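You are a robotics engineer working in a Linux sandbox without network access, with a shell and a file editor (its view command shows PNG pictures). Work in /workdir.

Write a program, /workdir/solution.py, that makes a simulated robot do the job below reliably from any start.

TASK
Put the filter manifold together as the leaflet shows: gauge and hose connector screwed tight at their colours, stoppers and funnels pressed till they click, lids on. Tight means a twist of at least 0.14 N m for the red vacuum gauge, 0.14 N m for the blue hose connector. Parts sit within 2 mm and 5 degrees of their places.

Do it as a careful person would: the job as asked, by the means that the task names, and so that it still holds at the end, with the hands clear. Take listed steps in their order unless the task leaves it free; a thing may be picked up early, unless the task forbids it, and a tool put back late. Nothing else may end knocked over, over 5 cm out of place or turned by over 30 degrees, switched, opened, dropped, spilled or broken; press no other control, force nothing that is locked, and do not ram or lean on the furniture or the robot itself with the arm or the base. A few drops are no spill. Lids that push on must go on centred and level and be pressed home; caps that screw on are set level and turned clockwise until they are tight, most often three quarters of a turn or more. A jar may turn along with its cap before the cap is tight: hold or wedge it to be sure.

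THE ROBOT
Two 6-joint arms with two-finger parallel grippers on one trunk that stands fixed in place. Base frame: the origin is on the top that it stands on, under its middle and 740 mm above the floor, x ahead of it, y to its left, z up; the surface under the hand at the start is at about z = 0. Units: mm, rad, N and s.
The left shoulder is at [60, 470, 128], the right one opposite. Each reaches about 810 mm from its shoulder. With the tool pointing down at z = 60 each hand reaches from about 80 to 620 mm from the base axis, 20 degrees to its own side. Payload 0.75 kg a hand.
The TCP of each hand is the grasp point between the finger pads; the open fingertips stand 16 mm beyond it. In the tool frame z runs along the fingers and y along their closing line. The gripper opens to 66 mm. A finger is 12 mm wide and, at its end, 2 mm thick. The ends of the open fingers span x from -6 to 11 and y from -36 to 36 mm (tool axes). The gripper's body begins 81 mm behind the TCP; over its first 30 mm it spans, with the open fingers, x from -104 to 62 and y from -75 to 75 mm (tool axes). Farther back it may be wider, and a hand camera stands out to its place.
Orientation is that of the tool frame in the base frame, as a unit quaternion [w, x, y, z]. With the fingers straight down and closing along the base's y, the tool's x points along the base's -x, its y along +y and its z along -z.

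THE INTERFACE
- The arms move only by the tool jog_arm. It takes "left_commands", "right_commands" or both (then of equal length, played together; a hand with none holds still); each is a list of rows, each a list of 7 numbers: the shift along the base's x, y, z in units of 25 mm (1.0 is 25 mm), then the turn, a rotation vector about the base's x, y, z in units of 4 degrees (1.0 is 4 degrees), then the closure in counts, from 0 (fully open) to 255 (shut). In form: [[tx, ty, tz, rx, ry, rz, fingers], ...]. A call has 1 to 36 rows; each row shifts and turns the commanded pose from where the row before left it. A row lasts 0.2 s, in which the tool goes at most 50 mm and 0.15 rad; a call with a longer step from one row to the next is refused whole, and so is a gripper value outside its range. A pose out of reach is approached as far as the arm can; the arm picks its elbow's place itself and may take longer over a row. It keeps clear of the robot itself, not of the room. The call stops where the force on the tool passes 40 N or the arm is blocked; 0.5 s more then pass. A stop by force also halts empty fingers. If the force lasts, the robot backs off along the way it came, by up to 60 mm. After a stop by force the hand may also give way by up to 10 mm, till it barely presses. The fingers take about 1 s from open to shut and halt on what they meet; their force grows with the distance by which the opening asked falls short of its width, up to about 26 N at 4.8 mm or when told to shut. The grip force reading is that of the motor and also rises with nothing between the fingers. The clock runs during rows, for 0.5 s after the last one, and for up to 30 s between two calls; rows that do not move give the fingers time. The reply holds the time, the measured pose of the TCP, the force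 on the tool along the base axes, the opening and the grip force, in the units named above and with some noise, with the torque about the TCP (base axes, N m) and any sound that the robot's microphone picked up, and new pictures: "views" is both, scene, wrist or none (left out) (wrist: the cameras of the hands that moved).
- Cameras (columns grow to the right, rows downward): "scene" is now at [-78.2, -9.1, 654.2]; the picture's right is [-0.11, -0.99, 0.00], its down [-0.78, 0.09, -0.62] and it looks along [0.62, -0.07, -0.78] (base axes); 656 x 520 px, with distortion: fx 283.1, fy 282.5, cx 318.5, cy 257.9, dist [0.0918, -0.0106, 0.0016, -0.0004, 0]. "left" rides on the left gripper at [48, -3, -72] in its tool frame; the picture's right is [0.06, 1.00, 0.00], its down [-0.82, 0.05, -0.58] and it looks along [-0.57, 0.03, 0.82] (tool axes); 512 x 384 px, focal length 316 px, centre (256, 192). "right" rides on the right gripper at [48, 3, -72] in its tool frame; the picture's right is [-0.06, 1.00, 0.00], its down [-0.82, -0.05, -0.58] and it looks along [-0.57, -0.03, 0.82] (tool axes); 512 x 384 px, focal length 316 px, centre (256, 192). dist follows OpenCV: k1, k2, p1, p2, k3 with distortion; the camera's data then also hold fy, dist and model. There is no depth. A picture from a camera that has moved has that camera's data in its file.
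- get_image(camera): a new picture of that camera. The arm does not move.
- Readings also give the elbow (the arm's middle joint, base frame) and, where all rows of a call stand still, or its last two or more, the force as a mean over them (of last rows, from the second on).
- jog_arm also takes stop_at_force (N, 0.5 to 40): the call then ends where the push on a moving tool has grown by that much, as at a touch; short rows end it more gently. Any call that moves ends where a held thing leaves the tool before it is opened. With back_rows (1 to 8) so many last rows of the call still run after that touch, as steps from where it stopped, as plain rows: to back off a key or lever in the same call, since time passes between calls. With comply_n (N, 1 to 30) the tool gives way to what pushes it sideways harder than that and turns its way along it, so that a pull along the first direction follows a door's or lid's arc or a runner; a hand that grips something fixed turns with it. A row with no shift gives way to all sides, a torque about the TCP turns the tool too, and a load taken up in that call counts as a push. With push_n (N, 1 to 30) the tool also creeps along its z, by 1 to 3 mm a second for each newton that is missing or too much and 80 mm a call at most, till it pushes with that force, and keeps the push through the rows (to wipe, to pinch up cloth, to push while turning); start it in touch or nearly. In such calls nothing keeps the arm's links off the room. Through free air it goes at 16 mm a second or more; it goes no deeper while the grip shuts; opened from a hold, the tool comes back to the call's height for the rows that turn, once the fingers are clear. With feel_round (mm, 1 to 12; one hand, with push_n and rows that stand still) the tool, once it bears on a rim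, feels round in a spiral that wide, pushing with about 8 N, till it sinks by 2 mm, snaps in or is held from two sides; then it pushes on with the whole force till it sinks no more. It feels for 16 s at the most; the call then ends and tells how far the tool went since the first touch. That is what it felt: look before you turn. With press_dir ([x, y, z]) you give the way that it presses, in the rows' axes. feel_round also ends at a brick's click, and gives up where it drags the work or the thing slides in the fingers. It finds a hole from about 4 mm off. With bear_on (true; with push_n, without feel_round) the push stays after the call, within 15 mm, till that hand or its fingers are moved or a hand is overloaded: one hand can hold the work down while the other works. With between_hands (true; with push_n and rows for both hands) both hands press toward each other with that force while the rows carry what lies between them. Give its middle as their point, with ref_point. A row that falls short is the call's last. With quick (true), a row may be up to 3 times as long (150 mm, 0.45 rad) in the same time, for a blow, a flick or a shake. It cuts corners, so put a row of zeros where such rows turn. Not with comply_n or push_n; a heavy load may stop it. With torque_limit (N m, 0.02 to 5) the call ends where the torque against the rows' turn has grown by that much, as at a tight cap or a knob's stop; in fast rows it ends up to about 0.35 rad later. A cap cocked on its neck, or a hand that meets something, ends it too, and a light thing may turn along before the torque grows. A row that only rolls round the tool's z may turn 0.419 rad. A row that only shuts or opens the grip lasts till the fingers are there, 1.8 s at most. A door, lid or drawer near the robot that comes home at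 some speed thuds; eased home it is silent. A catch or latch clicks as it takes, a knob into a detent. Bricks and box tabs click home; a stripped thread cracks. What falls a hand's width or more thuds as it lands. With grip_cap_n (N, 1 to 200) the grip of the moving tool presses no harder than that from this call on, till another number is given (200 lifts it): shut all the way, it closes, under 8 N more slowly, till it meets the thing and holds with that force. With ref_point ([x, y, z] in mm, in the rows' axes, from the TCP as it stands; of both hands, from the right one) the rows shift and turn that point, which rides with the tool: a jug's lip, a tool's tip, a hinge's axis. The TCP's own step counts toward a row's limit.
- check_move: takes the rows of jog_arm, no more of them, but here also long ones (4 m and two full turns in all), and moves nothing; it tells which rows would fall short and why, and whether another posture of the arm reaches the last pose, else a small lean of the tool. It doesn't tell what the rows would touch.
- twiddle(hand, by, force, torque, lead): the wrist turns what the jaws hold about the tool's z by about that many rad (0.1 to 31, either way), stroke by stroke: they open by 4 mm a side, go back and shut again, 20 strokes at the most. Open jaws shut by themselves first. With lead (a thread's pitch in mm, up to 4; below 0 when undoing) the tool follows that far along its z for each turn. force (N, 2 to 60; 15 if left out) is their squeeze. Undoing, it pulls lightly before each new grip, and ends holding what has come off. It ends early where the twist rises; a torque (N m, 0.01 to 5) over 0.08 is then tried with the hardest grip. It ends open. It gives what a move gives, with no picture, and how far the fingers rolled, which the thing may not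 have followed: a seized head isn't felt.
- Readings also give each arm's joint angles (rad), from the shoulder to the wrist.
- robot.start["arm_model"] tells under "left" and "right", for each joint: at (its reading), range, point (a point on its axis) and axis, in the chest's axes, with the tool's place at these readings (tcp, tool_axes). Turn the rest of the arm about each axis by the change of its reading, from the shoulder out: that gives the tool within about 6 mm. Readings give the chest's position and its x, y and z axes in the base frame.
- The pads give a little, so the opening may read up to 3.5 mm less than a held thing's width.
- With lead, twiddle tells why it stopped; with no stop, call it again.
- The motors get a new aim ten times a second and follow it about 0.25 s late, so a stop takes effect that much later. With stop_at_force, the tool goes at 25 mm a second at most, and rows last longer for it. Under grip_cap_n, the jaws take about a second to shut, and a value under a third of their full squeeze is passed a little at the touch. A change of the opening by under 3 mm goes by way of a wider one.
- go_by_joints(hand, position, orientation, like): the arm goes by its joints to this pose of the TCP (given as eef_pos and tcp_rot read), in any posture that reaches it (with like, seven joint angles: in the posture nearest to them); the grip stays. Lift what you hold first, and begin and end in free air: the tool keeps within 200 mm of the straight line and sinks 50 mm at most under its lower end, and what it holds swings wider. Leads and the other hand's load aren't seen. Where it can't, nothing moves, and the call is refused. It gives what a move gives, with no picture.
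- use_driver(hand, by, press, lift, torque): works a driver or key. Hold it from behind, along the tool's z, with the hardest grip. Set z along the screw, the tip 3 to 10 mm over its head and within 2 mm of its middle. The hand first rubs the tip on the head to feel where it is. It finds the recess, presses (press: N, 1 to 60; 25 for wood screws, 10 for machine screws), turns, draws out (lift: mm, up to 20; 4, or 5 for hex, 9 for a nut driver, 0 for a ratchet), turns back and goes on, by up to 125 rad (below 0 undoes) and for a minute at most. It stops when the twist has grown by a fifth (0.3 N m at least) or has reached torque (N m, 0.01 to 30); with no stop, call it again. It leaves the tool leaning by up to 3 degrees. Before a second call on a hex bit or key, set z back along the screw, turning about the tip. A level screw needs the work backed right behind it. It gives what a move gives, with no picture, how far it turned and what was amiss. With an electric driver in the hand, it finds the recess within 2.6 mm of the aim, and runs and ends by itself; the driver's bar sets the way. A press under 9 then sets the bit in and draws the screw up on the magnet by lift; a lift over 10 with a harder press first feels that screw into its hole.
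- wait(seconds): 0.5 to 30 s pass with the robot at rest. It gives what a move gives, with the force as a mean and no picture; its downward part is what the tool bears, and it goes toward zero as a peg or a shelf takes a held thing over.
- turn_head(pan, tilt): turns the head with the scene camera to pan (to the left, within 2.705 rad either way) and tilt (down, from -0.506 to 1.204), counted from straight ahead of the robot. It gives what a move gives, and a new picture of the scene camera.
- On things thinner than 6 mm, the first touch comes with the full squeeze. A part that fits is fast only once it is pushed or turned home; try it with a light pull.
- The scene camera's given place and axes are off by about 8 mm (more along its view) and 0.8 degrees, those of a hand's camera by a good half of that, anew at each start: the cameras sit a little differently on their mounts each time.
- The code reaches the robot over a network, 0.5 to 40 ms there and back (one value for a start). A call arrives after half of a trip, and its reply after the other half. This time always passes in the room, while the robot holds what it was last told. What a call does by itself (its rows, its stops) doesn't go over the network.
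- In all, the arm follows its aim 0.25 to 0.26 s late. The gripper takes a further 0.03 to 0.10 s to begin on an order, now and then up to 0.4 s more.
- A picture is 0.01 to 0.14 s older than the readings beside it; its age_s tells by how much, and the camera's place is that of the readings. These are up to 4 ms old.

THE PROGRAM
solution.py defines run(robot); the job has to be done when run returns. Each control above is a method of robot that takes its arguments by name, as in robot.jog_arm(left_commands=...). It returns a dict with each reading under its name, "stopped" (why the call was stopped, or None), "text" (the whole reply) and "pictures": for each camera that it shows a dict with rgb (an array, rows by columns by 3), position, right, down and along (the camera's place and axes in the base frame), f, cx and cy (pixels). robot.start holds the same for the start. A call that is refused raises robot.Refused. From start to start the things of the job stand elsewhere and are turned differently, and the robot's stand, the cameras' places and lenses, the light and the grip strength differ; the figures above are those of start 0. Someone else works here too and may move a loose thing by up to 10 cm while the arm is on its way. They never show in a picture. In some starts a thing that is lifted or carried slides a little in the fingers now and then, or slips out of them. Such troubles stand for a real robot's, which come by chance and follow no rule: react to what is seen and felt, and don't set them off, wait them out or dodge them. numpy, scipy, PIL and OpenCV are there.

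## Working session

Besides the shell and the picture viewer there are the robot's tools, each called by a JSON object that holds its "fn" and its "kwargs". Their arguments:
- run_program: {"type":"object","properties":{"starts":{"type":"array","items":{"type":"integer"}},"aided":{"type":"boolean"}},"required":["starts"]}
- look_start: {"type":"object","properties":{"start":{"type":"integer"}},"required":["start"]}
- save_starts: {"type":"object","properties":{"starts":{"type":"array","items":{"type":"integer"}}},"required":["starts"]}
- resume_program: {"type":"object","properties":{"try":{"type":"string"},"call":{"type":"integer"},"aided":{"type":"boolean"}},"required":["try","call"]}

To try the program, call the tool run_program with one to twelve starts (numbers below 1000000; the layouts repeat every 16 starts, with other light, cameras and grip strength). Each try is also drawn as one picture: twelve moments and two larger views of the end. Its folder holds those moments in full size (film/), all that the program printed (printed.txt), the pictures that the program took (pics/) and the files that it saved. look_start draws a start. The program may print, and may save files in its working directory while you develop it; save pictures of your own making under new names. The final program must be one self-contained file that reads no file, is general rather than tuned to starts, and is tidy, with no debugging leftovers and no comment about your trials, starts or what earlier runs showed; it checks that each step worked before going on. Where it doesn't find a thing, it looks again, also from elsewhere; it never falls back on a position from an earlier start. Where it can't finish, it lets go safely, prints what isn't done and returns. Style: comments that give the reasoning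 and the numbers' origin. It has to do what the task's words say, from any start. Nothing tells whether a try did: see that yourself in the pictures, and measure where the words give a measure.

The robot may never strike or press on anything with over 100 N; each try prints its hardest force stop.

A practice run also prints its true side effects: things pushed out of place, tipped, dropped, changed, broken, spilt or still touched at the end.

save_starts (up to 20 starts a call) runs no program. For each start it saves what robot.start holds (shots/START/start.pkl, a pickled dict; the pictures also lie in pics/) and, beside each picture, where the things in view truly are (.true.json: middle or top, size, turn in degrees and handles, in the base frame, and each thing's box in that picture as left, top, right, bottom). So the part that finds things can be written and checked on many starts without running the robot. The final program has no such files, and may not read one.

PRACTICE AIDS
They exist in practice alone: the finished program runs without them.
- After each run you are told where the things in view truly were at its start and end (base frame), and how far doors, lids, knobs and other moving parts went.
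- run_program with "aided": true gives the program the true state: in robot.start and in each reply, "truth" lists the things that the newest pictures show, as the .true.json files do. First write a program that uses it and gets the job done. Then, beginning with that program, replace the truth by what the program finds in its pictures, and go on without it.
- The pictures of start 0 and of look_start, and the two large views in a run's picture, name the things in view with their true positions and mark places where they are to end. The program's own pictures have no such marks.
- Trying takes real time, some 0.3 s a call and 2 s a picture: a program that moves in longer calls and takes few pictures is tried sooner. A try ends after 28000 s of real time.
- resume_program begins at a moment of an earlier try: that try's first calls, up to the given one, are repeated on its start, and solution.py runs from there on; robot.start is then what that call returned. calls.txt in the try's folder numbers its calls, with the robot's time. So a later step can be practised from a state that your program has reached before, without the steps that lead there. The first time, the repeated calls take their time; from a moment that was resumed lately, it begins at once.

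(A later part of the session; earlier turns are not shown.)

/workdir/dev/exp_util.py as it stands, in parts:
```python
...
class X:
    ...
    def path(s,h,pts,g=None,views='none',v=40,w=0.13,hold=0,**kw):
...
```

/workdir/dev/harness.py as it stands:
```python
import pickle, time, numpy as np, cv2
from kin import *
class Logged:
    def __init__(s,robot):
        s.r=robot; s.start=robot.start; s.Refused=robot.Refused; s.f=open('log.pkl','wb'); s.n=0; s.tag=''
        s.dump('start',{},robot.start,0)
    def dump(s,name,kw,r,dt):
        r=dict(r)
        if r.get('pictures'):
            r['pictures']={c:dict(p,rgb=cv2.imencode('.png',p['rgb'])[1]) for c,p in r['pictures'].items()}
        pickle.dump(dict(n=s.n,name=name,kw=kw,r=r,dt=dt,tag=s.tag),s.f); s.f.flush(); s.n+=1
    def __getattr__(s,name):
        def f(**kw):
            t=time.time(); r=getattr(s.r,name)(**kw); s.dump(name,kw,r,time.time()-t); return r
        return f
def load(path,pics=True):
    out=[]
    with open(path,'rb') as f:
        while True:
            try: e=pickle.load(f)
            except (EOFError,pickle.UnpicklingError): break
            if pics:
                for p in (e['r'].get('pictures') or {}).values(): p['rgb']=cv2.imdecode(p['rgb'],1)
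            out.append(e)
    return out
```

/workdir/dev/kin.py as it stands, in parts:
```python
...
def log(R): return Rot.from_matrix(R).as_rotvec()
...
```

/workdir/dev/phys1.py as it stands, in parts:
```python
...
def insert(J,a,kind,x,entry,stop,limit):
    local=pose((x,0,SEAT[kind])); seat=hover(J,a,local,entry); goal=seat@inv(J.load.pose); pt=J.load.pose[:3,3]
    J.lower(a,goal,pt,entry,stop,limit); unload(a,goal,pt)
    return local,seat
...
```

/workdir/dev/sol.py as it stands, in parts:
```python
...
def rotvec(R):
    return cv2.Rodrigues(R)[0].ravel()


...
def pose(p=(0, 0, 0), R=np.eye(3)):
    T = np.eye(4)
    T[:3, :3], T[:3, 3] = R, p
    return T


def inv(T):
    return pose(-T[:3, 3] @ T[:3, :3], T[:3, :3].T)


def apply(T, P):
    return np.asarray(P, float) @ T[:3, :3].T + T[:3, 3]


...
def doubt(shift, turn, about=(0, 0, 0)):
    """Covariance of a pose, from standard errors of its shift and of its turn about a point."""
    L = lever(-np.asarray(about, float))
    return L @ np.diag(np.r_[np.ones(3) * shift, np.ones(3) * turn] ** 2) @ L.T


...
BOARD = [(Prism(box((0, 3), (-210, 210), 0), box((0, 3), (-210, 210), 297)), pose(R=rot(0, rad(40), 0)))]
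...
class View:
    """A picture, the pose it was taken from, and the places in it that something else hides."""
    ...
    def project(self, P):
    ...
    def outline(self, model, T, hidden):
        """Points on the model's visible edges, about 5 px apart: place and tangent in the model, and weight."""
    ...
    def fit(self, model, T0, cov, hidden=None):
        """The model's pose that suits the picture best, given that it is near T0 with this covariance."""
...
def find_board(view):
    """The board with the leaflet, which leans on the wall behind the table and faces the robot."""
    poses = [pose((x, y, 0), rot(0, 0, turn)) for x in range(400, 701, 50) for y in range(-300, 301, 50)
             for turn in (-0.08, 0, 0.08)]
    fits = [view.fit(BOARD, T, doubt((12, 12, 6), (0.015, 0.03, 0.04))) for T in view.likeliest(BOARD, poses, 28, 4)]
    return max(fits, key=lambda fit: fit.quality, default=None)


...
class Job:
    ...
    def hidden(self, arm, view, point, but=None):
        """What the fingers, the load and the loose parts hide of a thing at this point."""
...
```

{"fn": "run_program", "kwargs": {"starts": [32,33,34,35,37,38,39,46], "aided": true}}

```text
start 32: the program ran to its end; ended at 119 s after 33 calls; force stops 0; side effects: none; picture: runs/012_start32/film.png
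truly, at the start (base frame, mm): steel manifold middle [336.0, -79.0, 38.0], turned -89.0 degrees; filter base middle [519.0, 387.0, 16.0], turned 92.0 degrees; glass frit middle [367.0, 323.0, 17.0], turned -90.0 degrees; funnel lid middle [367.0, -307.0, 19.0], turned -90.0 degrees; filter base middle [505.0, 199.0, 25.0], turned -52.0 degrees; glass frit middle [367.0, 235.0, 17.0], turned -90.0 degrees; funnel lid middle [406.0, -399.0, 19.0], turned 123.0 degrees; filter base middle [196.0, 26.0, 25.0], turned -180.0 degrees; glass frit middle [367.0, 147.0, 17.0], turned -90.0 degrees; funnel lid middle [367.0, -483.0, 19.0], turned -90.0 degrees; blue stopper middle [301.0, 378.0, 15.0], turned -84.0 degrees; filter funnel middle [465.0, -252.0, 43.0], turned 51.0 degrees; blue stopper middle [236.0, 238.0, 16.0], turned 36.0 degrees; filter funnel middle [613.0, -375.0, 39.0], turned -40.0 degrees; blue stopper middle [144.0, 130.0, 13.0], turned -47.0 degrees; filter funnel middle [647.0, -516.0, 39.0], turned -58.0 degrees
truly, at the end (base frame, mm): steel manifold middle [336.0, -79.0, 38.0], turned -89.0 degrees; filter base middle [519.0, 387.0, 16.0], turned 92.0 degrees; glass frit middle [367.0, 323.0, 17.0], turned -90.0 degrees; funnel lid middle [367.0, -307.0, 19.0], turned -90.0 degrees; filter base middle [505.0, 199.0, 25.0], turned -52.0 degrees; glass frit middle [367.0, 235.0, 17.0], turned -90.0 degrees; funnel lid middle [406.0, -399.0, 19.0], turned 123.0 degrees; filter base middle [196.0, 26.0, 25.0], turned -180.0 degrees; glass frit middle [367.0, 147.0, 17.0], turned -90.0 degrees; funnel lid middle [367.0, -483.0, 19.0], turned -90.0 degrees; blue stopper middle [301.0, 378.0, 15.0], turned -84.0 degrees; filter funnel middle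 [465.0, -252.0, 43.0], turned 51.0 degrees; blue stopper middle [236.0, 238.0, 16.0], turned 36.0 degrees; filter funnel middle [613.0, -375.0, 39.0], turned -40.0 degrees; blue stopper middle [144.0, 130.0, 13.0], turned -47.0 degrees; filter funnel middle [647.0, -516.0, 39.0], turned -58.0 degrees

start 33: the program ran to its end; ended at 122 s after 33 calls; force stops 0; side effects: none; picture: runs/012_start33/film.png
truly, at the start (base frame, mm): steel manifold middle [303.0, -147.0, 38.0], turned -8.0 degrees; filter base middle [624.0, 207.0, 25.0], turned -164.0 degrees; glass frit middle [367.0, 323.0, 17.0], turned -90.0 degrees; funnel lid middle [367.0, -307.0, 19.0], turned -90.0 degrees; filter base middle [610.0, 327.0, 25.0], turned -101.0 degrees; glass frit middle [367.0, 235.0, 17.0], turned -90.0 degrees; funnel lid middle [367.0, -395.0, 19.0], turned -90.0 degrees; filter base middle [335.0, -1.0, 25.0], turned -24.0 degrees; glass frit middle [367.0, 147.0, 17.0], turned -90.0 degrees; funnel lid middle [355.0, -556.0, 16.0], turned 89.0 degrees; blue stopper middle [233.0, 253.0, 15.0], turned -165.0 degrees; filter funnel middle [455.0, -307.0, 45.0], turned -90.0 degrees; blue stopper middle [183.0, 166.0, 13.0], turned 134.0 degrees; filter funnel middle [517.0, -405.0, 42.0], turned 13.0 degrees; blue stopper middle [187.0, 68.0, 13.0], turned -61.0 degrees; filter funnel middle [628.0, -430.0, 39.0], turned -12.0 degrees
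truly, at the end (base frame, mm): steel manifold middle [303.0, -147.0, 38.0], turned -8.0 degrees; filter base middle [624.0, 207.0, 25.0], turned -164.0 degrees; glass frit middle [367.0, 323.0, 17.0], turned -90.0 degrees; funnel lid middle [367.0, -307.0, 19.0], turned -90.0 degrees; filter base middle [610.0, 327.0, 25.0], turned -101.0 degrees; glass frit middle [367.0, 235.0, 17.0], turned -90.0 degrees; funnel lid middle [367.0, -395.0, 19.0], turned -90.0 degrees; filter base middle [335.0, -1.0, 25.0], turned -24.0 degrees; glass frit middle [367.0, 147.0, 17.0], turned -90.0 degrees; funnel lid middle [355.0, -556.0, 16.0], turned 89.0 degrees; blue stopper middle [233.0, 253.0, 15.0], turned -165.0 degrees; filter funnel middle [455.0, -307.0, 45.0], turned -90.0 degrees; blue stopper middle [183.0, 166.0, 13.0], turned 134.0 degrees; filter funnel middle [517.0, -405.0, 42.0], turned 13.0 degrees; blue stopper middle [187.0, 68.0, 13.0], turned -61.0 degrees; filter funnel middle [628.0, -430.0, 39.0], turned -12.0 degrees

start 34: the program ran to its end; ended at 125 s after 33 calls; force stops 0; side effects: none; picture: runs/012_start34/film.png
truly, at the start (base frame, mm): steel manifold middle [267.0, -24.0, 38.0], turned 175.0 degrees; filter base middle [419.0, 336.0, 31.0], turned 29.0 degrees; glass frit middle [319.0, 373.0, 17.0], turned -92.0 degrees; funnel lid middle [317.0, -257.0, 19.0], turned -90.0 degrees; filter base middle [526.0, 252.0, 25.0], turned -171.0 degrees; glass frit middle [316.0, 286.0, 17.0], turned -92.0 degrees; funnel lid middle [317.0, -345.0, 19.0], turned -90.0 degrees; filter base middle [373.0, 96.0, 25.0], turned -98.0 degrees; glass frit middle [314.0, 198.0, 17.0], turned -92.0 degrees; funnel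 lid middle [320.0, -462.0, 19.0], turned -90.0 degrees; blue stopper middle [186.0, 383.0, 16.0], turned 25.0 degrees; filter funnel middle [386.0, -148.0, 39.0], turned -96.0 degrees; blue stopper middle [117.0, 254.0, 13.0], turned 101.0 degrees; filter funnel middle [458.0, -342.0, 43.0], turned -7.0 degrees; blue stopper middle [227.0, 222.0, 19.0], turned -15.0 degrees; red vacuum gauge middle [123.0, -307.0, 21.0], turned 79.0 degrees
truly, at the end (base frame, mm): steel manifold middle [267.0, -24.0, 38.0], turned 175.0 degrees; filter base middle [419.0, 336.0, 31.0], turned 29.0 degrees; glass frit middle [319.0, 373.0, 17.0], turned -92.0 degrees; funnel lid middle [317.0, -257.0, 19.0], turned -90.0 degrees; filter base middle [526.0, 252.0, 25.0], turned -171.0 degrees; glass frit middle [316.0, 286.0, 17.0], turned -92.0 degrees; funnel lid middle [317.0, -345.0, 19.0], turned -90.0 degrees; filter base middle [373.0, 96.0, 25.0], turned -98.0 degrees; glass frit middle [314.0, 198.0, 17.0], turned -92.0 degrees; funnel lid middle [320.0, -462.0, 19.0], turned -90.0 degrees; blue stopper middle [186.0, 383.0, 16.0], turned 25.0 degrees; filter funnel middle [386.0, -148.0, 39.0], turned -96.0 degrees; blue stopper middle [117.0, 254.0, 13.0], turned 101.0 degrees; filter funnel middle [458.0, -342.0, 43.0], turned -7.0 degrees; blue stopper middle [227.0, 222.0, 19.0], turned -15.0 degrees; filter funnel middle [405.0, -433.0, 45.0], turned -90.0 degrees

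start 35: the program ran to its end; ended at 118 s after 33 calls; force stops 0; side effects: none; picture: runs/012_start35/film.png
truly, at the start (base frame, mm): steel manifold middle [330.0, -80.0, 38.0], turned -90.0 degrees; filter base middle [446.0, 378.0, 25.0], turned -150.0 degrees; glass frit middle [367.0, 323.0, 17.0], turned -90.0 degrees; funnel lid middle [367.0, -307.0, 19.0], turned -90.0 degrees; filter base middle [577.0, 222.0, 25.0], turned -103.0 degrees; glass frit middle [367.0, 235.0, 17.0], turned -90.0 degrees; funnel lid middle [367.0, -395.0, 19.0], turned -90.0 degrees; filter base middle [239.0, 371.0, 25.0], turned 21.0 degrees; glass frit middle [367.0, 147.0, 17.0], turned -90.0 degrees; funnel lid middle [347.0, -487.0, 19.0], turned -5.0 degrees; blue stopper middle [313.0, 293.0, 19.0], turned 89.0 degrees; filter funnel middle [448.0, -187.0, 39.0], turned -116.0 degrees; blue stopper middle [282.0, 235.0, 19.0], turned -90.0 degrees; filter funnel middle [485.0, -396.0, 45.0], turned -5.0 degrees; blue stopper middle [147.0, 155.0, 13.0], turned 68.0 degrees; filter funnel middle [442.0, -519.0, 45.0], turned -123.0 degrees
truly, at the end (base frame, mm): steel manifold middle [330.0, -80.0, 38.0], turned -90.0 degrees; filter base middle [446.0, 378.0, 25.0], turned -150.0 degrees; glass frit middle [367.0, 323.0, 17.0], turned -90.0 degrees; funnel lid middle [367.0, -307.0, 19.0], turned -90.0 degrees; filter base middle [577.0, 222.0, 25.0], turned -103.0 degrees; glass frit middle [367.0, 235.0, 17.0], turned -90.0 degrees; funnel lid middle [367.0, -395.0, 19.0], turned -90.0 degrees; filter base middle [239.0, 371.0, 25.0], turned 21.0 degrees; glass frit middle [367.0, 147.0, 17.0], turned -90.0 degrees; funnel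 lid middle [347.0, -487.0, 19.0], turned -5.0 degrees; blue stopper middle [313.0, 293.0, 19.0], turned 89.0 degrees; filter funnel middle [448.0, -187.0, 39.0], turned -116.0 degrees; blue stopper middle [282.0, 235.0, 19.0], turned -90.0 degrees; filter funnel middle [485.0, -396.0, 45.0], turned -5.0 degrees; blue stopper middle [147.0, 155.0, 13.0], turned 68.0 degrees; filter funnel middle [442.0, -519.0, 45.0], turned -123.0 degrees

start 37: the program ran to its end; ended at 119 s after 33 calls; force stops 0; side effects: none; picture: runs/012_start37/film.png
truly, at the start (base frame, mm): steel manifold middle [277.0, -27.0, 38.0], turned -87.0 degrees; filter base middle [580.0, 339.0, 25.0], turned -10.0 degrees; glass frit middle [317.0, 373.0, 17.0], turned -90.0 degrees; funnel lid middle [317.0, -257.0, 19.0], turned -90.0 degrees; filter base middle [118.0, 285.0, 25.0], turned 75.0 degrees; glass frit middle [310.0, 286.0, 17.0], turned -90.0 degrees; funnel lid middle [297.0, -354.0, 19.0], turned -91.0 degrees; filter base middle [369.0, 282.0, 22.0], turned 90.0 degrees; glass frit middle [317.0, 197.0, 17.0], turned -90.0 degrees; funnel lid middle [317.0, -433.0, 19.0], turned -90.0 degrees; blue stopper middle [206.0, 398.0, 19.0], turned -95.0 degrees; filter funnel middle [403.0, -230.0, 45.0], turned 10.0 degrees; blue stopper middle [258.0, 263.0, 19.0], turned 2.0 degrees; filter funnel middle [405.0, -345.0, 45.0], turned -90.0 degrees; blue stopper middle [96.0, 145.0, 13.0], turned -46.0 degrees; filter funnel middle [434.0, -487.0, 42.0], turned -161.0 degrees
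truly, at the end (base frame, mm): steel manifold middle [277.0, -27.0, 38.0], turned -87.0 degrees; filter base middle [580.0, 339.0, 25.0], turned -10.0 degrees; glass frit middle [317.0, 373.0, 17.0], turned -90.0 degrees; funnel lid middle [317.0, -257.0, 19.0], turned -90.0 degrees; filter base middle [118.0, 285.0, 25.0], turned 75.0 degrees; glass frit middle [310.0, 286.0, 17.0], turned -90.0 degrees; funnel lid middle [297.0, -354.0, 19.0], turned -91.0 degrees; filter base middle [369.0, 282.0, 22.0], turned 90.0 degrees; glass frit middle [317.0, 197.0, 17.0], turned -90.0 degrees; funnel lid middle [317.0, -433.0, 19.0], turned -90.0 degrees; blue stopper middle [206.0, 398.0, 19.0], turned -95.0 degrees; filter funnel middle [403.0, -230.0, 45.0], turned 10.0 degrees; blue stopper middle [258.0, 263.0, 19.0], turned 2.0 degrees; filter funnel middle [405.0, -345.0, 45.0], turned -90.0 degrees; blue stopper middle [96.0, 145.0, 13.0], turned -46.0 degrees; filter funnel middle [434.0, -487.0, 42.0], turned -161.0 degrees

start 38: the program ran to its end; ended at 118 s after 33 calls; force stops 0; side effects: none; picture: runs/012_start38/film.png
truly, at the start (base frame, mm): steel manifold middle [336.0, -68.0, 38.0], turned -173.0 degrees; filter base middle [196.0, 293.0, 25.0], turned -111.0 degrees; glass frit middle [375.0, 373.0, 17.0], turned -88.0 degrees; funnel lid middle [367.0, -257.0, 19.0], turned -90.0 degrees; filter base middle [493.0, 335.0, 31.0], turned 102.0 degrees; glass frit middle [378.0, 285.0, 17.0], turned -88.0 degrees; funnel lid middle [367.0, -345.0, 19.0], turned -90.0 degrees; filter base middle [500.0, 416.0, 31.0], turned -114.0 degrees; glass frit middle [381.0, 198.0, 17.0], turned -88.0 degrees; funnel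 lid middle [388.0, -474.0, 19.0], turned 18.0 degrees; blue stopper middle [270.0, 342.0, 19.0], turned 123.0 degrees; filter funnel middle [624.0, -304.0, 39.0], turned 116.0 degrees; blue stopper middle [272.0, 209.0, 19.0], turned 17.0 degrees; filter funnel middle [455.0, -345.0, 45.0], turned -90.0 degrees; blue stopper middle [181.0, 78.0, 13.0], turned -144.0 degrees; filter funnel middle [631.0, -412.0, 39.0], turned -54.0 degrees
truly, at the end (base frame, mm): steel manifold middle [336.0, -68.0, 38.0], turned -173.0 degrees; filter base middle [196.0, 293.0, 25.0], turned -111.0 degrees; glass frit middle [375.0, 373.0, 17.0], turned -88.0 degrees; funnel lid middle [367.0, -257.0, 19.0], turned -90.0 degrees; filter base middle [493.0, 335.0, 31.0], turned 102.0 degrees; glass frit middle [378.0, 285.0, 17.0], turned -88.0 degrees; funnel lid middle [367.0, -345.0, 19.0], turned -90.0 degrees; filter base middle [500.0, 416.0, 31.0], turned -114.0 degrees; glass frit middle [381.0, 198.0, 17.0], turned -88.0 degrees; funnel lid middle [388.0, -474.0, 19.0], turned 18.0 degrees; blue stopper middle [270.0, 342.0, 19.0], turned 123.0 degrees; filter funnel middle [624.0, -304.0, 39.0], turned 116.0 degrees; blue stopper middle [272.0, 209.0, 19.0], turned 17.0 degrees; filter funnel middle [455.0, -345.0, 45.0], turned -90.0 degrees; blue stopper middle [181.0, 78.0, 13.0], turned -144.0 degrees; filter funnel middle [631.0, -412.0, 39.0], turned -54.0 degrees

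start 39: the program ran to its end; ended at 118 s after 33 calls; force stops 0; side effects: none; picture: runs/012_start39/film.png
truly, at the start (base frame, mm): steel manifold middle [336.0, -61.0, 38.0], turned 18.0 degrees; filter base middle [620.0, 266.0, 25.0], turned -43.0 degrees; glass frit middle [367.0, 373.0, 17.0], turned -90.0 degrees; funnel lid middle [367.0, -257.0, 19.0], turned -90.0 degrees; filter base middle [465.0, 412.0, 31.0], turned -127.0 degrees; glass frit middle [367.0, 285.0, 17.0], turned -90.0 degrees; funnel lid middle [367.0, -345.0, 19.0], turned -90.0 degrees; filter base middle [292.0, 370.0, 31.0], turned 78.0 degrees; glass frit middle [367.0, 197.0, 17.0], turned -90.0 degrees; funnel lid middle [367.0, -433.0, 19.0], turned -90.0 degrees; blue stopper middle [199.0, 404.0, 13.0], turned 99.0 degrees; filter funnel middle [449.0, -217.0, 45.0], turned 8.0 degrees; blue stopper middle [166.0, 274.0, 13.0], turned 143.0 degrees; filter funnel middle [512.0, -346.0, 43.0], turned 125.0 degrees; blue stopper middle [258.0, 222.0, 19.0], turned -56.0 degrees; red vacuum gauge middle [217.0, -238.0, 21.0], turned 91.0 degrees
truly, at the end (base frame, mm): steel manifold middle [336.0, -61.0, 38.0], turned 18.0 degrees; filter base middle [620.0, 266.0, 25.0], turned -43.0 degrees; glass frit middle [367.0, 373.0, 17.0], turned -90.0 degrees; funnel lid middle [367.0, -257.0, 19.0], turned -90.0 degrees; filter base middle [465.0, 412.0, 31.0], turned -127.0 degrees; glass frit middle [367.0, 285.0, 17.0], turned -90.0 degrees; funnel lid middle [367.0, -345.0, 19.0], turned -90.0 degrees; filter base middle [292.0, 370.0, 31.0], turned 78.0 degrees; glass frit middle [367.0, 197.0, 17.0], turned -90.0 degrees; funnel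 lid middle [367.0, -433.0, 19.0], turned -90.0 degrees; blue stopper middle [199.0, 404.0, 13.0], turned 99.0 degrees; filter funnel middle [449.0, -217.0, 45.0], turned 8.0 degrees; blue stopper middle [166.0, 274.0, 13.0], turned 143.0 degrees; filter funnel middle [512.0, -346.0, 43.0], turned 125.0 degrees; blue stopper middle [258.0, 222.0, 19.0], turned -56.0 degrees; filter funnel middle [475.0, -475.0, 43.0], turned -92.0 degrees

start 46: the program ran to its end; ended at 120 s after 33 calls; force stops 0; side effects: none; picture: runs/012_start46/film.png
truly, at the start (base frame, mm): steel manifold middle [286.0, -32.0, 38.0], turned -90.0 degrees; filter base middle [423.0, 119.0, 25.0], turned 54.0 degrees; glass frit middle [317.0, 373.0, 17.0], turned -90.0 degrees; funnel lid middle [317.0, -257.0, 19.0], turned -90.0 degrees; filter base middle [429.0, 211.0, 31.0], turned 48.0 degrees; glass frit middle [317.0, 285.0, 17.0], turned -90.0 degrees; funnel lid middle [317.0, -345.0, 19.0], turned -90.0 degrees; filter base middle [156.0, 77.0, 25.0], turned -134.0 degrees; glass frit middle [317.0, 197.0, 17.0], turned -90.0 degrees; funnel lid middle [316.0, -467.0, 19.0], turned -22.0 degrees; blue stopper middle [236.0, 400.0, 19.0], turned -11.0 degrees; filter funnel middle [413.0, -151.0, 39.0], turned -166.0 degrees; blue stopper middle [170.0, 264.0, 15.0], turned -40.0 degrees; filter funnel middle [431.0, -341.0, 45.0], turned -108.0 degrees; blue stopper middle [89.0, 184.0, 13.0], turned -113.0 degrees; filter funnel middle [421.0, -480.0, 44.0], turned -142.0 degrees
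truly, at the end (base frame, mm): steel manifold middle [286.0, -32.0, 38.0], turned -90.0 degrees; filter base middle [423.0, 119.0, 25.0], turned 54.0 degrees; glass frit middle [317.0, 373.0, 17.0], turned -90.0 degrees; funnel lid middle [317.0, -257.0, 19.0], turned -90.0 degrees; filter base middle [429.0, 211.0, 31.0], turned 48.0 degrees; glass frit middle [317.0, 285.0, 17.0], turned -90.0 degrees; funnel lid middle [317.0, -345.0, 19.0], turned -90.0 degrees; filter base middle [156.0, 77.0, 25.0], turned -134.0 degrees; glass frit middle [317.0, 197.0, 17.0], turned -90.0 degrees; funnel lid middle [316.0, -467.0, 19.0], turned -22.0 degrees; blue stopper middle [236.0, 400.0, 19.0], turned -11.0 degrees; filter funnel middle [413.0, -151.0, 39.0], turned -166.0 degrees; blue stopper middle [170.0, 264.0, 15.0], turned -40.0 degrees; filter funnel middle [431.0, -341.0, 45.0], turned -108.0 degrees; blue stopper middle [89.0, 184.0, 13.0], turned -113.0 degrees; filter funnel middle [421.0, -480.0, 44.0], turned -142.0 degrees
```

```bash
cd /workdir; for s in 32 33 34 35 37 38 39 46; do echo == $s; grep -E "head|board|^[0-9]+ M |no view|END|calibrated" runs/012_start$s/notes.txt | cut -c1-150; done; python dev/show.py tmp/a.png 4 0.9 - 012_start32:5-6:scene 012_start32:14-18 012_start32:26-30
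```

```text
== 32
5 head 0.673609368448219 [346.4 -78.8  -0. ] [-0.6 -2.4 -7.3  0.5  0.4 -0.4]
6 board 0.6640022134026539 [530.6 -83.5  16. ] [-2.  -4.3 -1. ]
13 calibrated left 2 7 [  7.3   1.6   1.  -46.5  -9.5 -39.2]
13 M [341.8 -74.8  -0.1] [ -1.8   0.  -10.3   0.4   0.2  -0.7]
26 calibrated right 2 7 [-0.9  1.1  3.3  0.2 -9.7 18. ]
26 M [337.3 -77.8  -0.2] [ -1.4   1.9 -12.7   0.3   0.4  -0.4]
33 END cpu 5
== 33
5 head 0.6738684440636832 [ 319.  -134.7   -0. ] [-0.2 -3.7 -9.7  0.3  0.1 -0.1]
6 board 0.6966533904110882 [547.  -74.3   4.4] [ 2.  -5.3  2.7]
13 calibrated left 2 7 [-25.6  -1.4  -5.3  24.5  39.1  21. ]
13 M [ 308.7 -144.3   -0.1] [  7.3   2.1 -16.9   0.1   0.2  -0.4]
26 calibrated right 2 7 [ 19.3   3.4  -7.  -20.4 -26.3  20.5]
26 M [ 306.  -144.3   -0.1] [  5.8   3.3 -18.3   0.1   0.4  -0.1]
33 END cpu 7
== 34
5 head 0.6726559191984933 [267.1 -36.2  -0. ] [-0.  -3.9 -8.7 -0.   0.  -0. ]
6 board 0.632043298055645 [473.2 -45.7  12.4] [-0.1 -1.3 -1.1]
13 calibrated left 2 7 [-6.9  1.8  5.  44.5 20.3 23.6]
13 M [258.7 -28.1  -0.1] [ -4.1   1.2 -14.7  -0.1  -0.4  -0.3]
26 calibrated right 2 7 [  6.8   5.3   2.  -19.8   6.4   3.7]
26 M [264.  -24.6  -0.2] [ -4.2  -1.6 -11.2  -0.1  -0.7  -0.7]
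33 END cpu 7
== 35
5 head 0.6846879564992211 [350.4 -78.4  -0. ] [ 0.2 -0.1 -1.4  0.3 -0.1  0.1]
6 board 0.6769432935146846 [550.  -78.    5.7] [ 2.  -6.4  3.2]
13 calibrated left 0 7 [-18.6   4.   -2.9  -7.4  38.6 -15.2]
13 M [333.2 -74.9  -0.1] [ -0.4   7.4 -12.   -0.1  -0.4  -0.3]
26 calibrated right 2 7 [ -2.3   3.8  -2.   49.6 -36.7  13.1]
26 M [332.4 -74.2  -0.2] [ -1.4   7.7 -12.5  -0.2  -0.3  -0.2]
33 END cpu 6
== 37
5 head 0.6963016761632554 [272.7 -24.8   0. ] [-0.5  5.9 13.1  0.1  0.3 -0.3]
6 board 0.6547934414848661 [464.5 -26.7  -0.1] [ 1.7 -5.9  1.7]
13 calibrated left 2 7 [ -7.5  -1.8   0.9  33.2  23.4 -12.3]
13 M [271.7 -29.1  -0. ] [ 2.6  6.5 12.6  0.1  0.4 -0.3]
26 calibrated right 2 7 [-13.7   1.4  -2.9  51.2  17.7 -14.6]
26 M [274.  -25.7  -0.1] [ 0.7  5.5 13.9  0.2  0.3 -0.4]
33 END cpu 5
== 38
5 head 0.6576037315793516 [334.3 -72.2  -0. ] [-0.1 -2.8 -5.5 -0.3  0.  -0. ]
6 board 0.7038184134135304 [526.4 -40.3   4.9] [ 0.8 -5.8  0.9]
13 calibrated left 2 7 [  9.5   7.6   0.4 -31.4  -2.   99. ]
13 M [336.3 -66.9  -0.1] [-3.6 -3.8 -4.1 -0.2 -0.1 -0.1]
26 calibrated right 2 7 [  6.7   1.7   1.9 -19.8  -6.8 -68.7]
26 M [336.2 -67.7  -0.2] [-3.  -3.7 -4.1 -0.2 -0.1 -0.1]
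33 END cpu 5
== 39
5 head 0.6819695469216345 [334.7 -70.3  -0. ] [-0.5 -1.1 -2.9  0.1  0.3 -0.3]
6 board 0.6772725269907247 [514.9 -44.9  15.5] [-0.2 -0.6 -1.6]
13 calibrated left 1 7 [ 12.7   9.   -5.1  -0.9  -5.9 -50.7]
13 M [331.5 -65.2  -0.1] [-1.8  0.7 -5.5  0.  -0.  -0.6]
26 calibrated right 2 7 [ 10.5   1.1   5.2 -40.3  -7.3  15.1]
26 M [336.8 -63.1  -0.2] [-0.6 -2.  -2.4  0.  -0.3 -1.1]
33 END cpu 7
== 46
5 head 0.7099995359702989 [296.6 -34.3  -0. ] [ -0.5  -4.1 -13.2   1.1   0.3  -0.3]
6 board 0.6820115229734115 [490.8 -36.6   5.7] [ 1.  -6.4  0.4]
13 calibrated left 2 7 [ -7.7   1.3  -1.2  25.2 -12.2   3.8]
13 M [289.  -33.8  -0.1] [  0.1  -0.1 -17.8   1.    0.2  -0.6]
26 calibrated right 2 7 [-19.7  -3.1  -4.9  59.7  -0.4   9.4]
26 M [287.9 -31.8  -0.2] [ -2.1   0.5 -18.5   1.    0.3  -0.4]
33 END cpu 6
```

View /workdir/tmp/a.png

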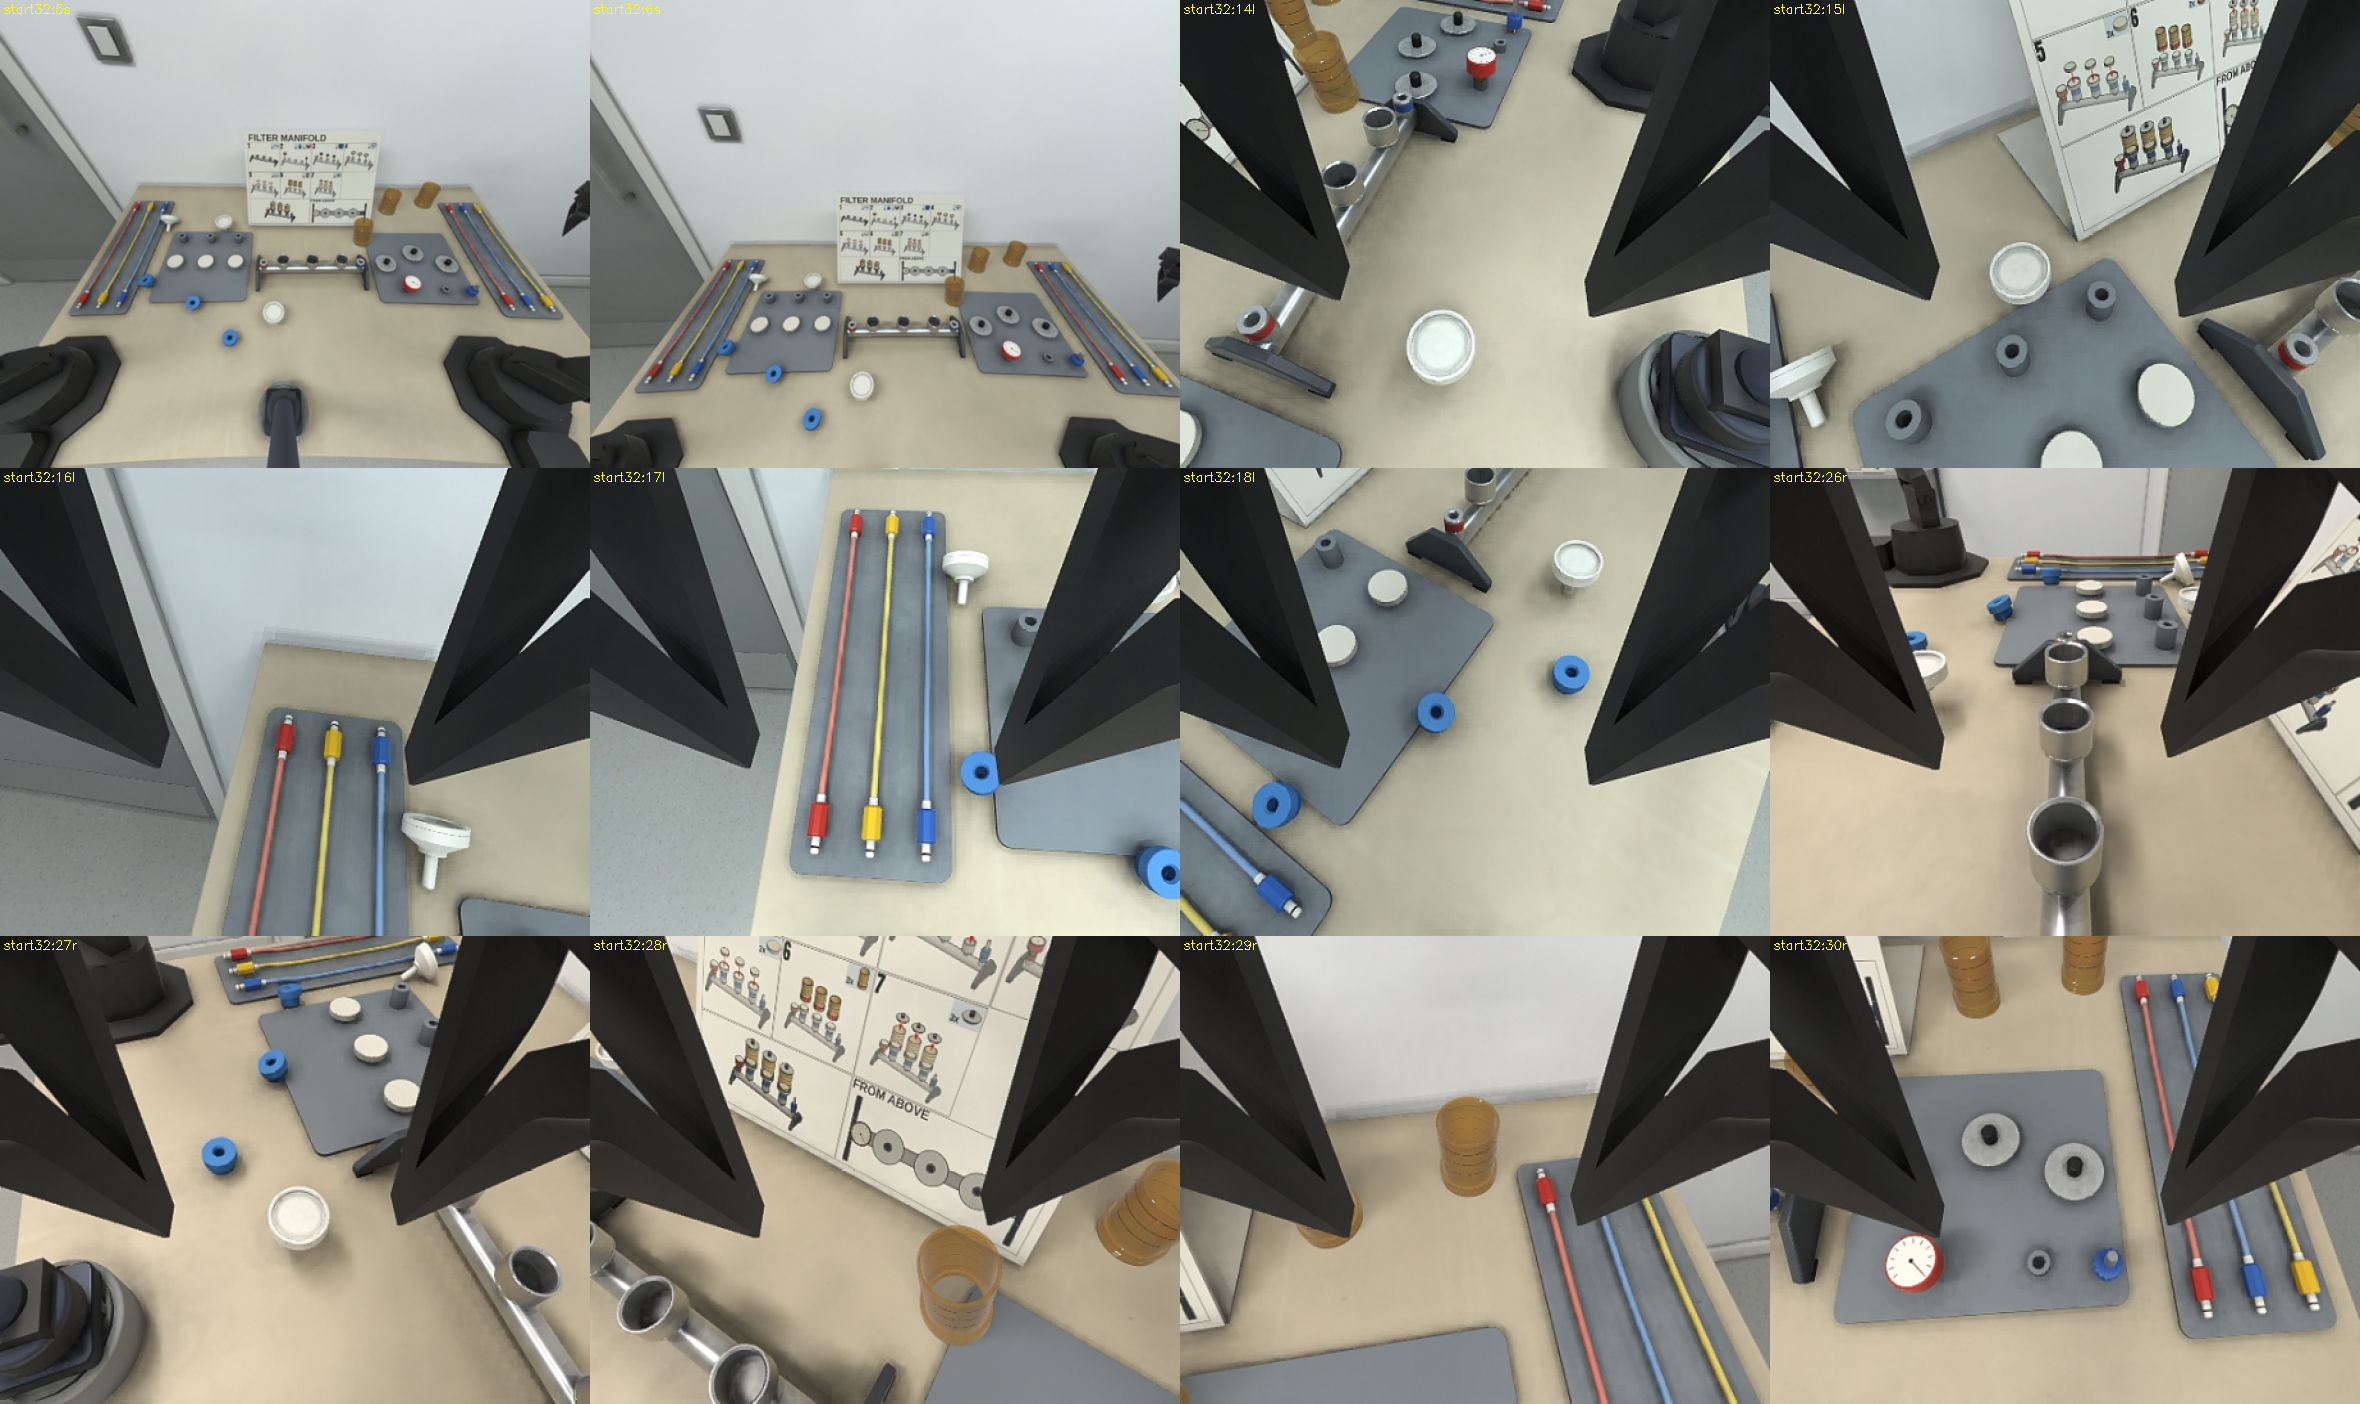

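```bash
cd /workdir; cat > dev/t_ident.py <<'E'
import os; os.environ['OMP_NUM_THREADS']=os.environ['OPENBLAS_NUM_THREADS']='1'
import pickle,sys,time
sys.path.insert(0,'/workdir/dev')
from sol import *
from harness import load
np.set_printoptions(precision=1,suppress=True,linewidth=200)
NAMES={'red vacuum gauge':('gauge',21),'blue hose connector':('connector',25),'blue stopper':('stopper',12.5),'filter base':('base',25.25),'glass frit':('frit',4.5),'filter funnel':('funnel',39),'funnel lid':('lid',12.5)}
def views(run):
    L=load(f'/workdir/runs/{run}/log.pkl'); truth={}
    for e in L:
        for t in e['r'].get('truth') or []:
            if t['name'] in NAMES: truth[(t['name'],tuple((np.array(t['centre'])/12).round()))]=t
    out=[]
    with open(f'/workdir/runs/{run}/views.pkl','rb') as f:
        while True:
            try: d=pickle.load(f)
            except EOFError: break
            cam=d['rest'][0]; v=View(L[d['n']]['r']['pictures'][cam],d['pose']); v.hidden=np.unpackbits(d['hidden'])[:v.hidden.size].reshape(v.hidden.shape)>0
            v.n,v.cam,v.rest=d['n'],cam,d['rest'][1:]; out.append(v)
    return out,[(NAMES[t['name']][0],np.array(t['centre']),t.get('tilt',0)) for t in truth.values()]
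def draw(im,v,model,T,col,k=2):
    P,_,_=v.outline(model,T,v.hidden)
    for x,y in v.project(apply(T,P)): cv2.circle(im,(int(round(x*k+.5)),int(round(y*k+.5))),1,col,-1)
E
cat > dev/t_board.py <<'E'
from t_ident import *
ims=[]
for s in (32,33,34,35,37,38,39,46):
    V,T=views(f'012_start{s}')
    for v in V:
        if v.cam!='scene' and v in (V[3],V[8]):
            B=v.rest[1]@inv(BOARD[0][1]); B[2,3]=2
            f=v.fit(BOARD,B,doubt((15,12,2),(0.005,0.06,0.02)))
            print(s,v.cam,'%.2f'%f.quality,f.count,f.pose[:3,3],rotvec(f.pose[:3,:3])*57.3)
            if s in(32,33,34):
                im=cv2.resize(v.image.astype(np.uint8)[...,::-1],None,fx=1.5,fy=1.5); draw(im,v,BOARD,f.pose,(0,0,255),1.5); ims.append(im[::-1,::-1])
    v=V[-1]
    if s in(32,33,34):
        f=find_board(v); im=cv2.resize(v.image.astype(np.uint8)[...,::-1],None,fx=4,fy=4,interpolation=cv2.INTER_CUBIC); draw(im,v,BOARD,f.pose,(0,0,255),4); ims.append(im[500:1076,1000:1768]); print(f.pose[:3,3],rotvec(f.pose[:3,:3])*57.3)
cv2.imwrite('/workdir/tmp/a.png',np.vstack([np.hstack(ims[i:i+3]) for i in range(0,6,3)]))
E
cd dev; python t_board.py
```

```text
32 left 0.98 55 [534.  -84.7   2.1] [ -1.8 -12.8   0.1]
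32 right 0.93 79 [530.1 -76.9  -0.6] [-2.  -7.9 -0.5]
[521.5 -82.   15.2] [-1.7 -5.6 -1.2]
33 left 0.99 63 [536.  -72.6   1.9] [ 2.  -7.5  2.1]
33 right 0.97 81 [531.6 -75.4   3.5] [  1.9 -10.5   1.7]
[535.8 -81.4   2.3] [ 2.  -5.5  2.6]
34 left 0.99 68 [471.6 -36.6   1.9] [  0.1 -10.1  -0.4]
34 right 0.97 80 [477.1 -31.6   2. ] [-0.5 -5.4 -0. ]
[479.1 -37.5   4. ] [ 1.8 -6.1  1.5]
35 left 0.99 66 [526.5 -60.8   1.6] [ 2.  -6.9  3.1]
35 right 0.73 80 [ 525.3 -113.2    3.6] [  1.9 -11.8   2.7]
37 left 0.99 61 [458.6 -25.2   2. ] [ 1.7 -5.8  0.9]
37 right 0.99 81 [460.8 -20.8   2. ] [  0.7 -16.9   0.8]
38 left 0.98 66 [531.8 -30.3   2. ] [ 0.8 -8.3  0.3]
38 right 0.95 64 [528.7 -30.4   5.8] [ 1.  -4.1  0.6]
39 left 0.99 72 [524.8 -41.1   2.1] [  0.1 -10.4  -0.8]
39 right 0.99 49 [529.2 -36.9   2.1] [-0.3 -0.5 -0.4]
46 left 0.99 67 [484.  -31.7   1.9] [ 1.  -7.6  0.5]
46 right 0.99 69 [481.1 -29.7   1.9] [  0.2 -11.5  -0. ]
```

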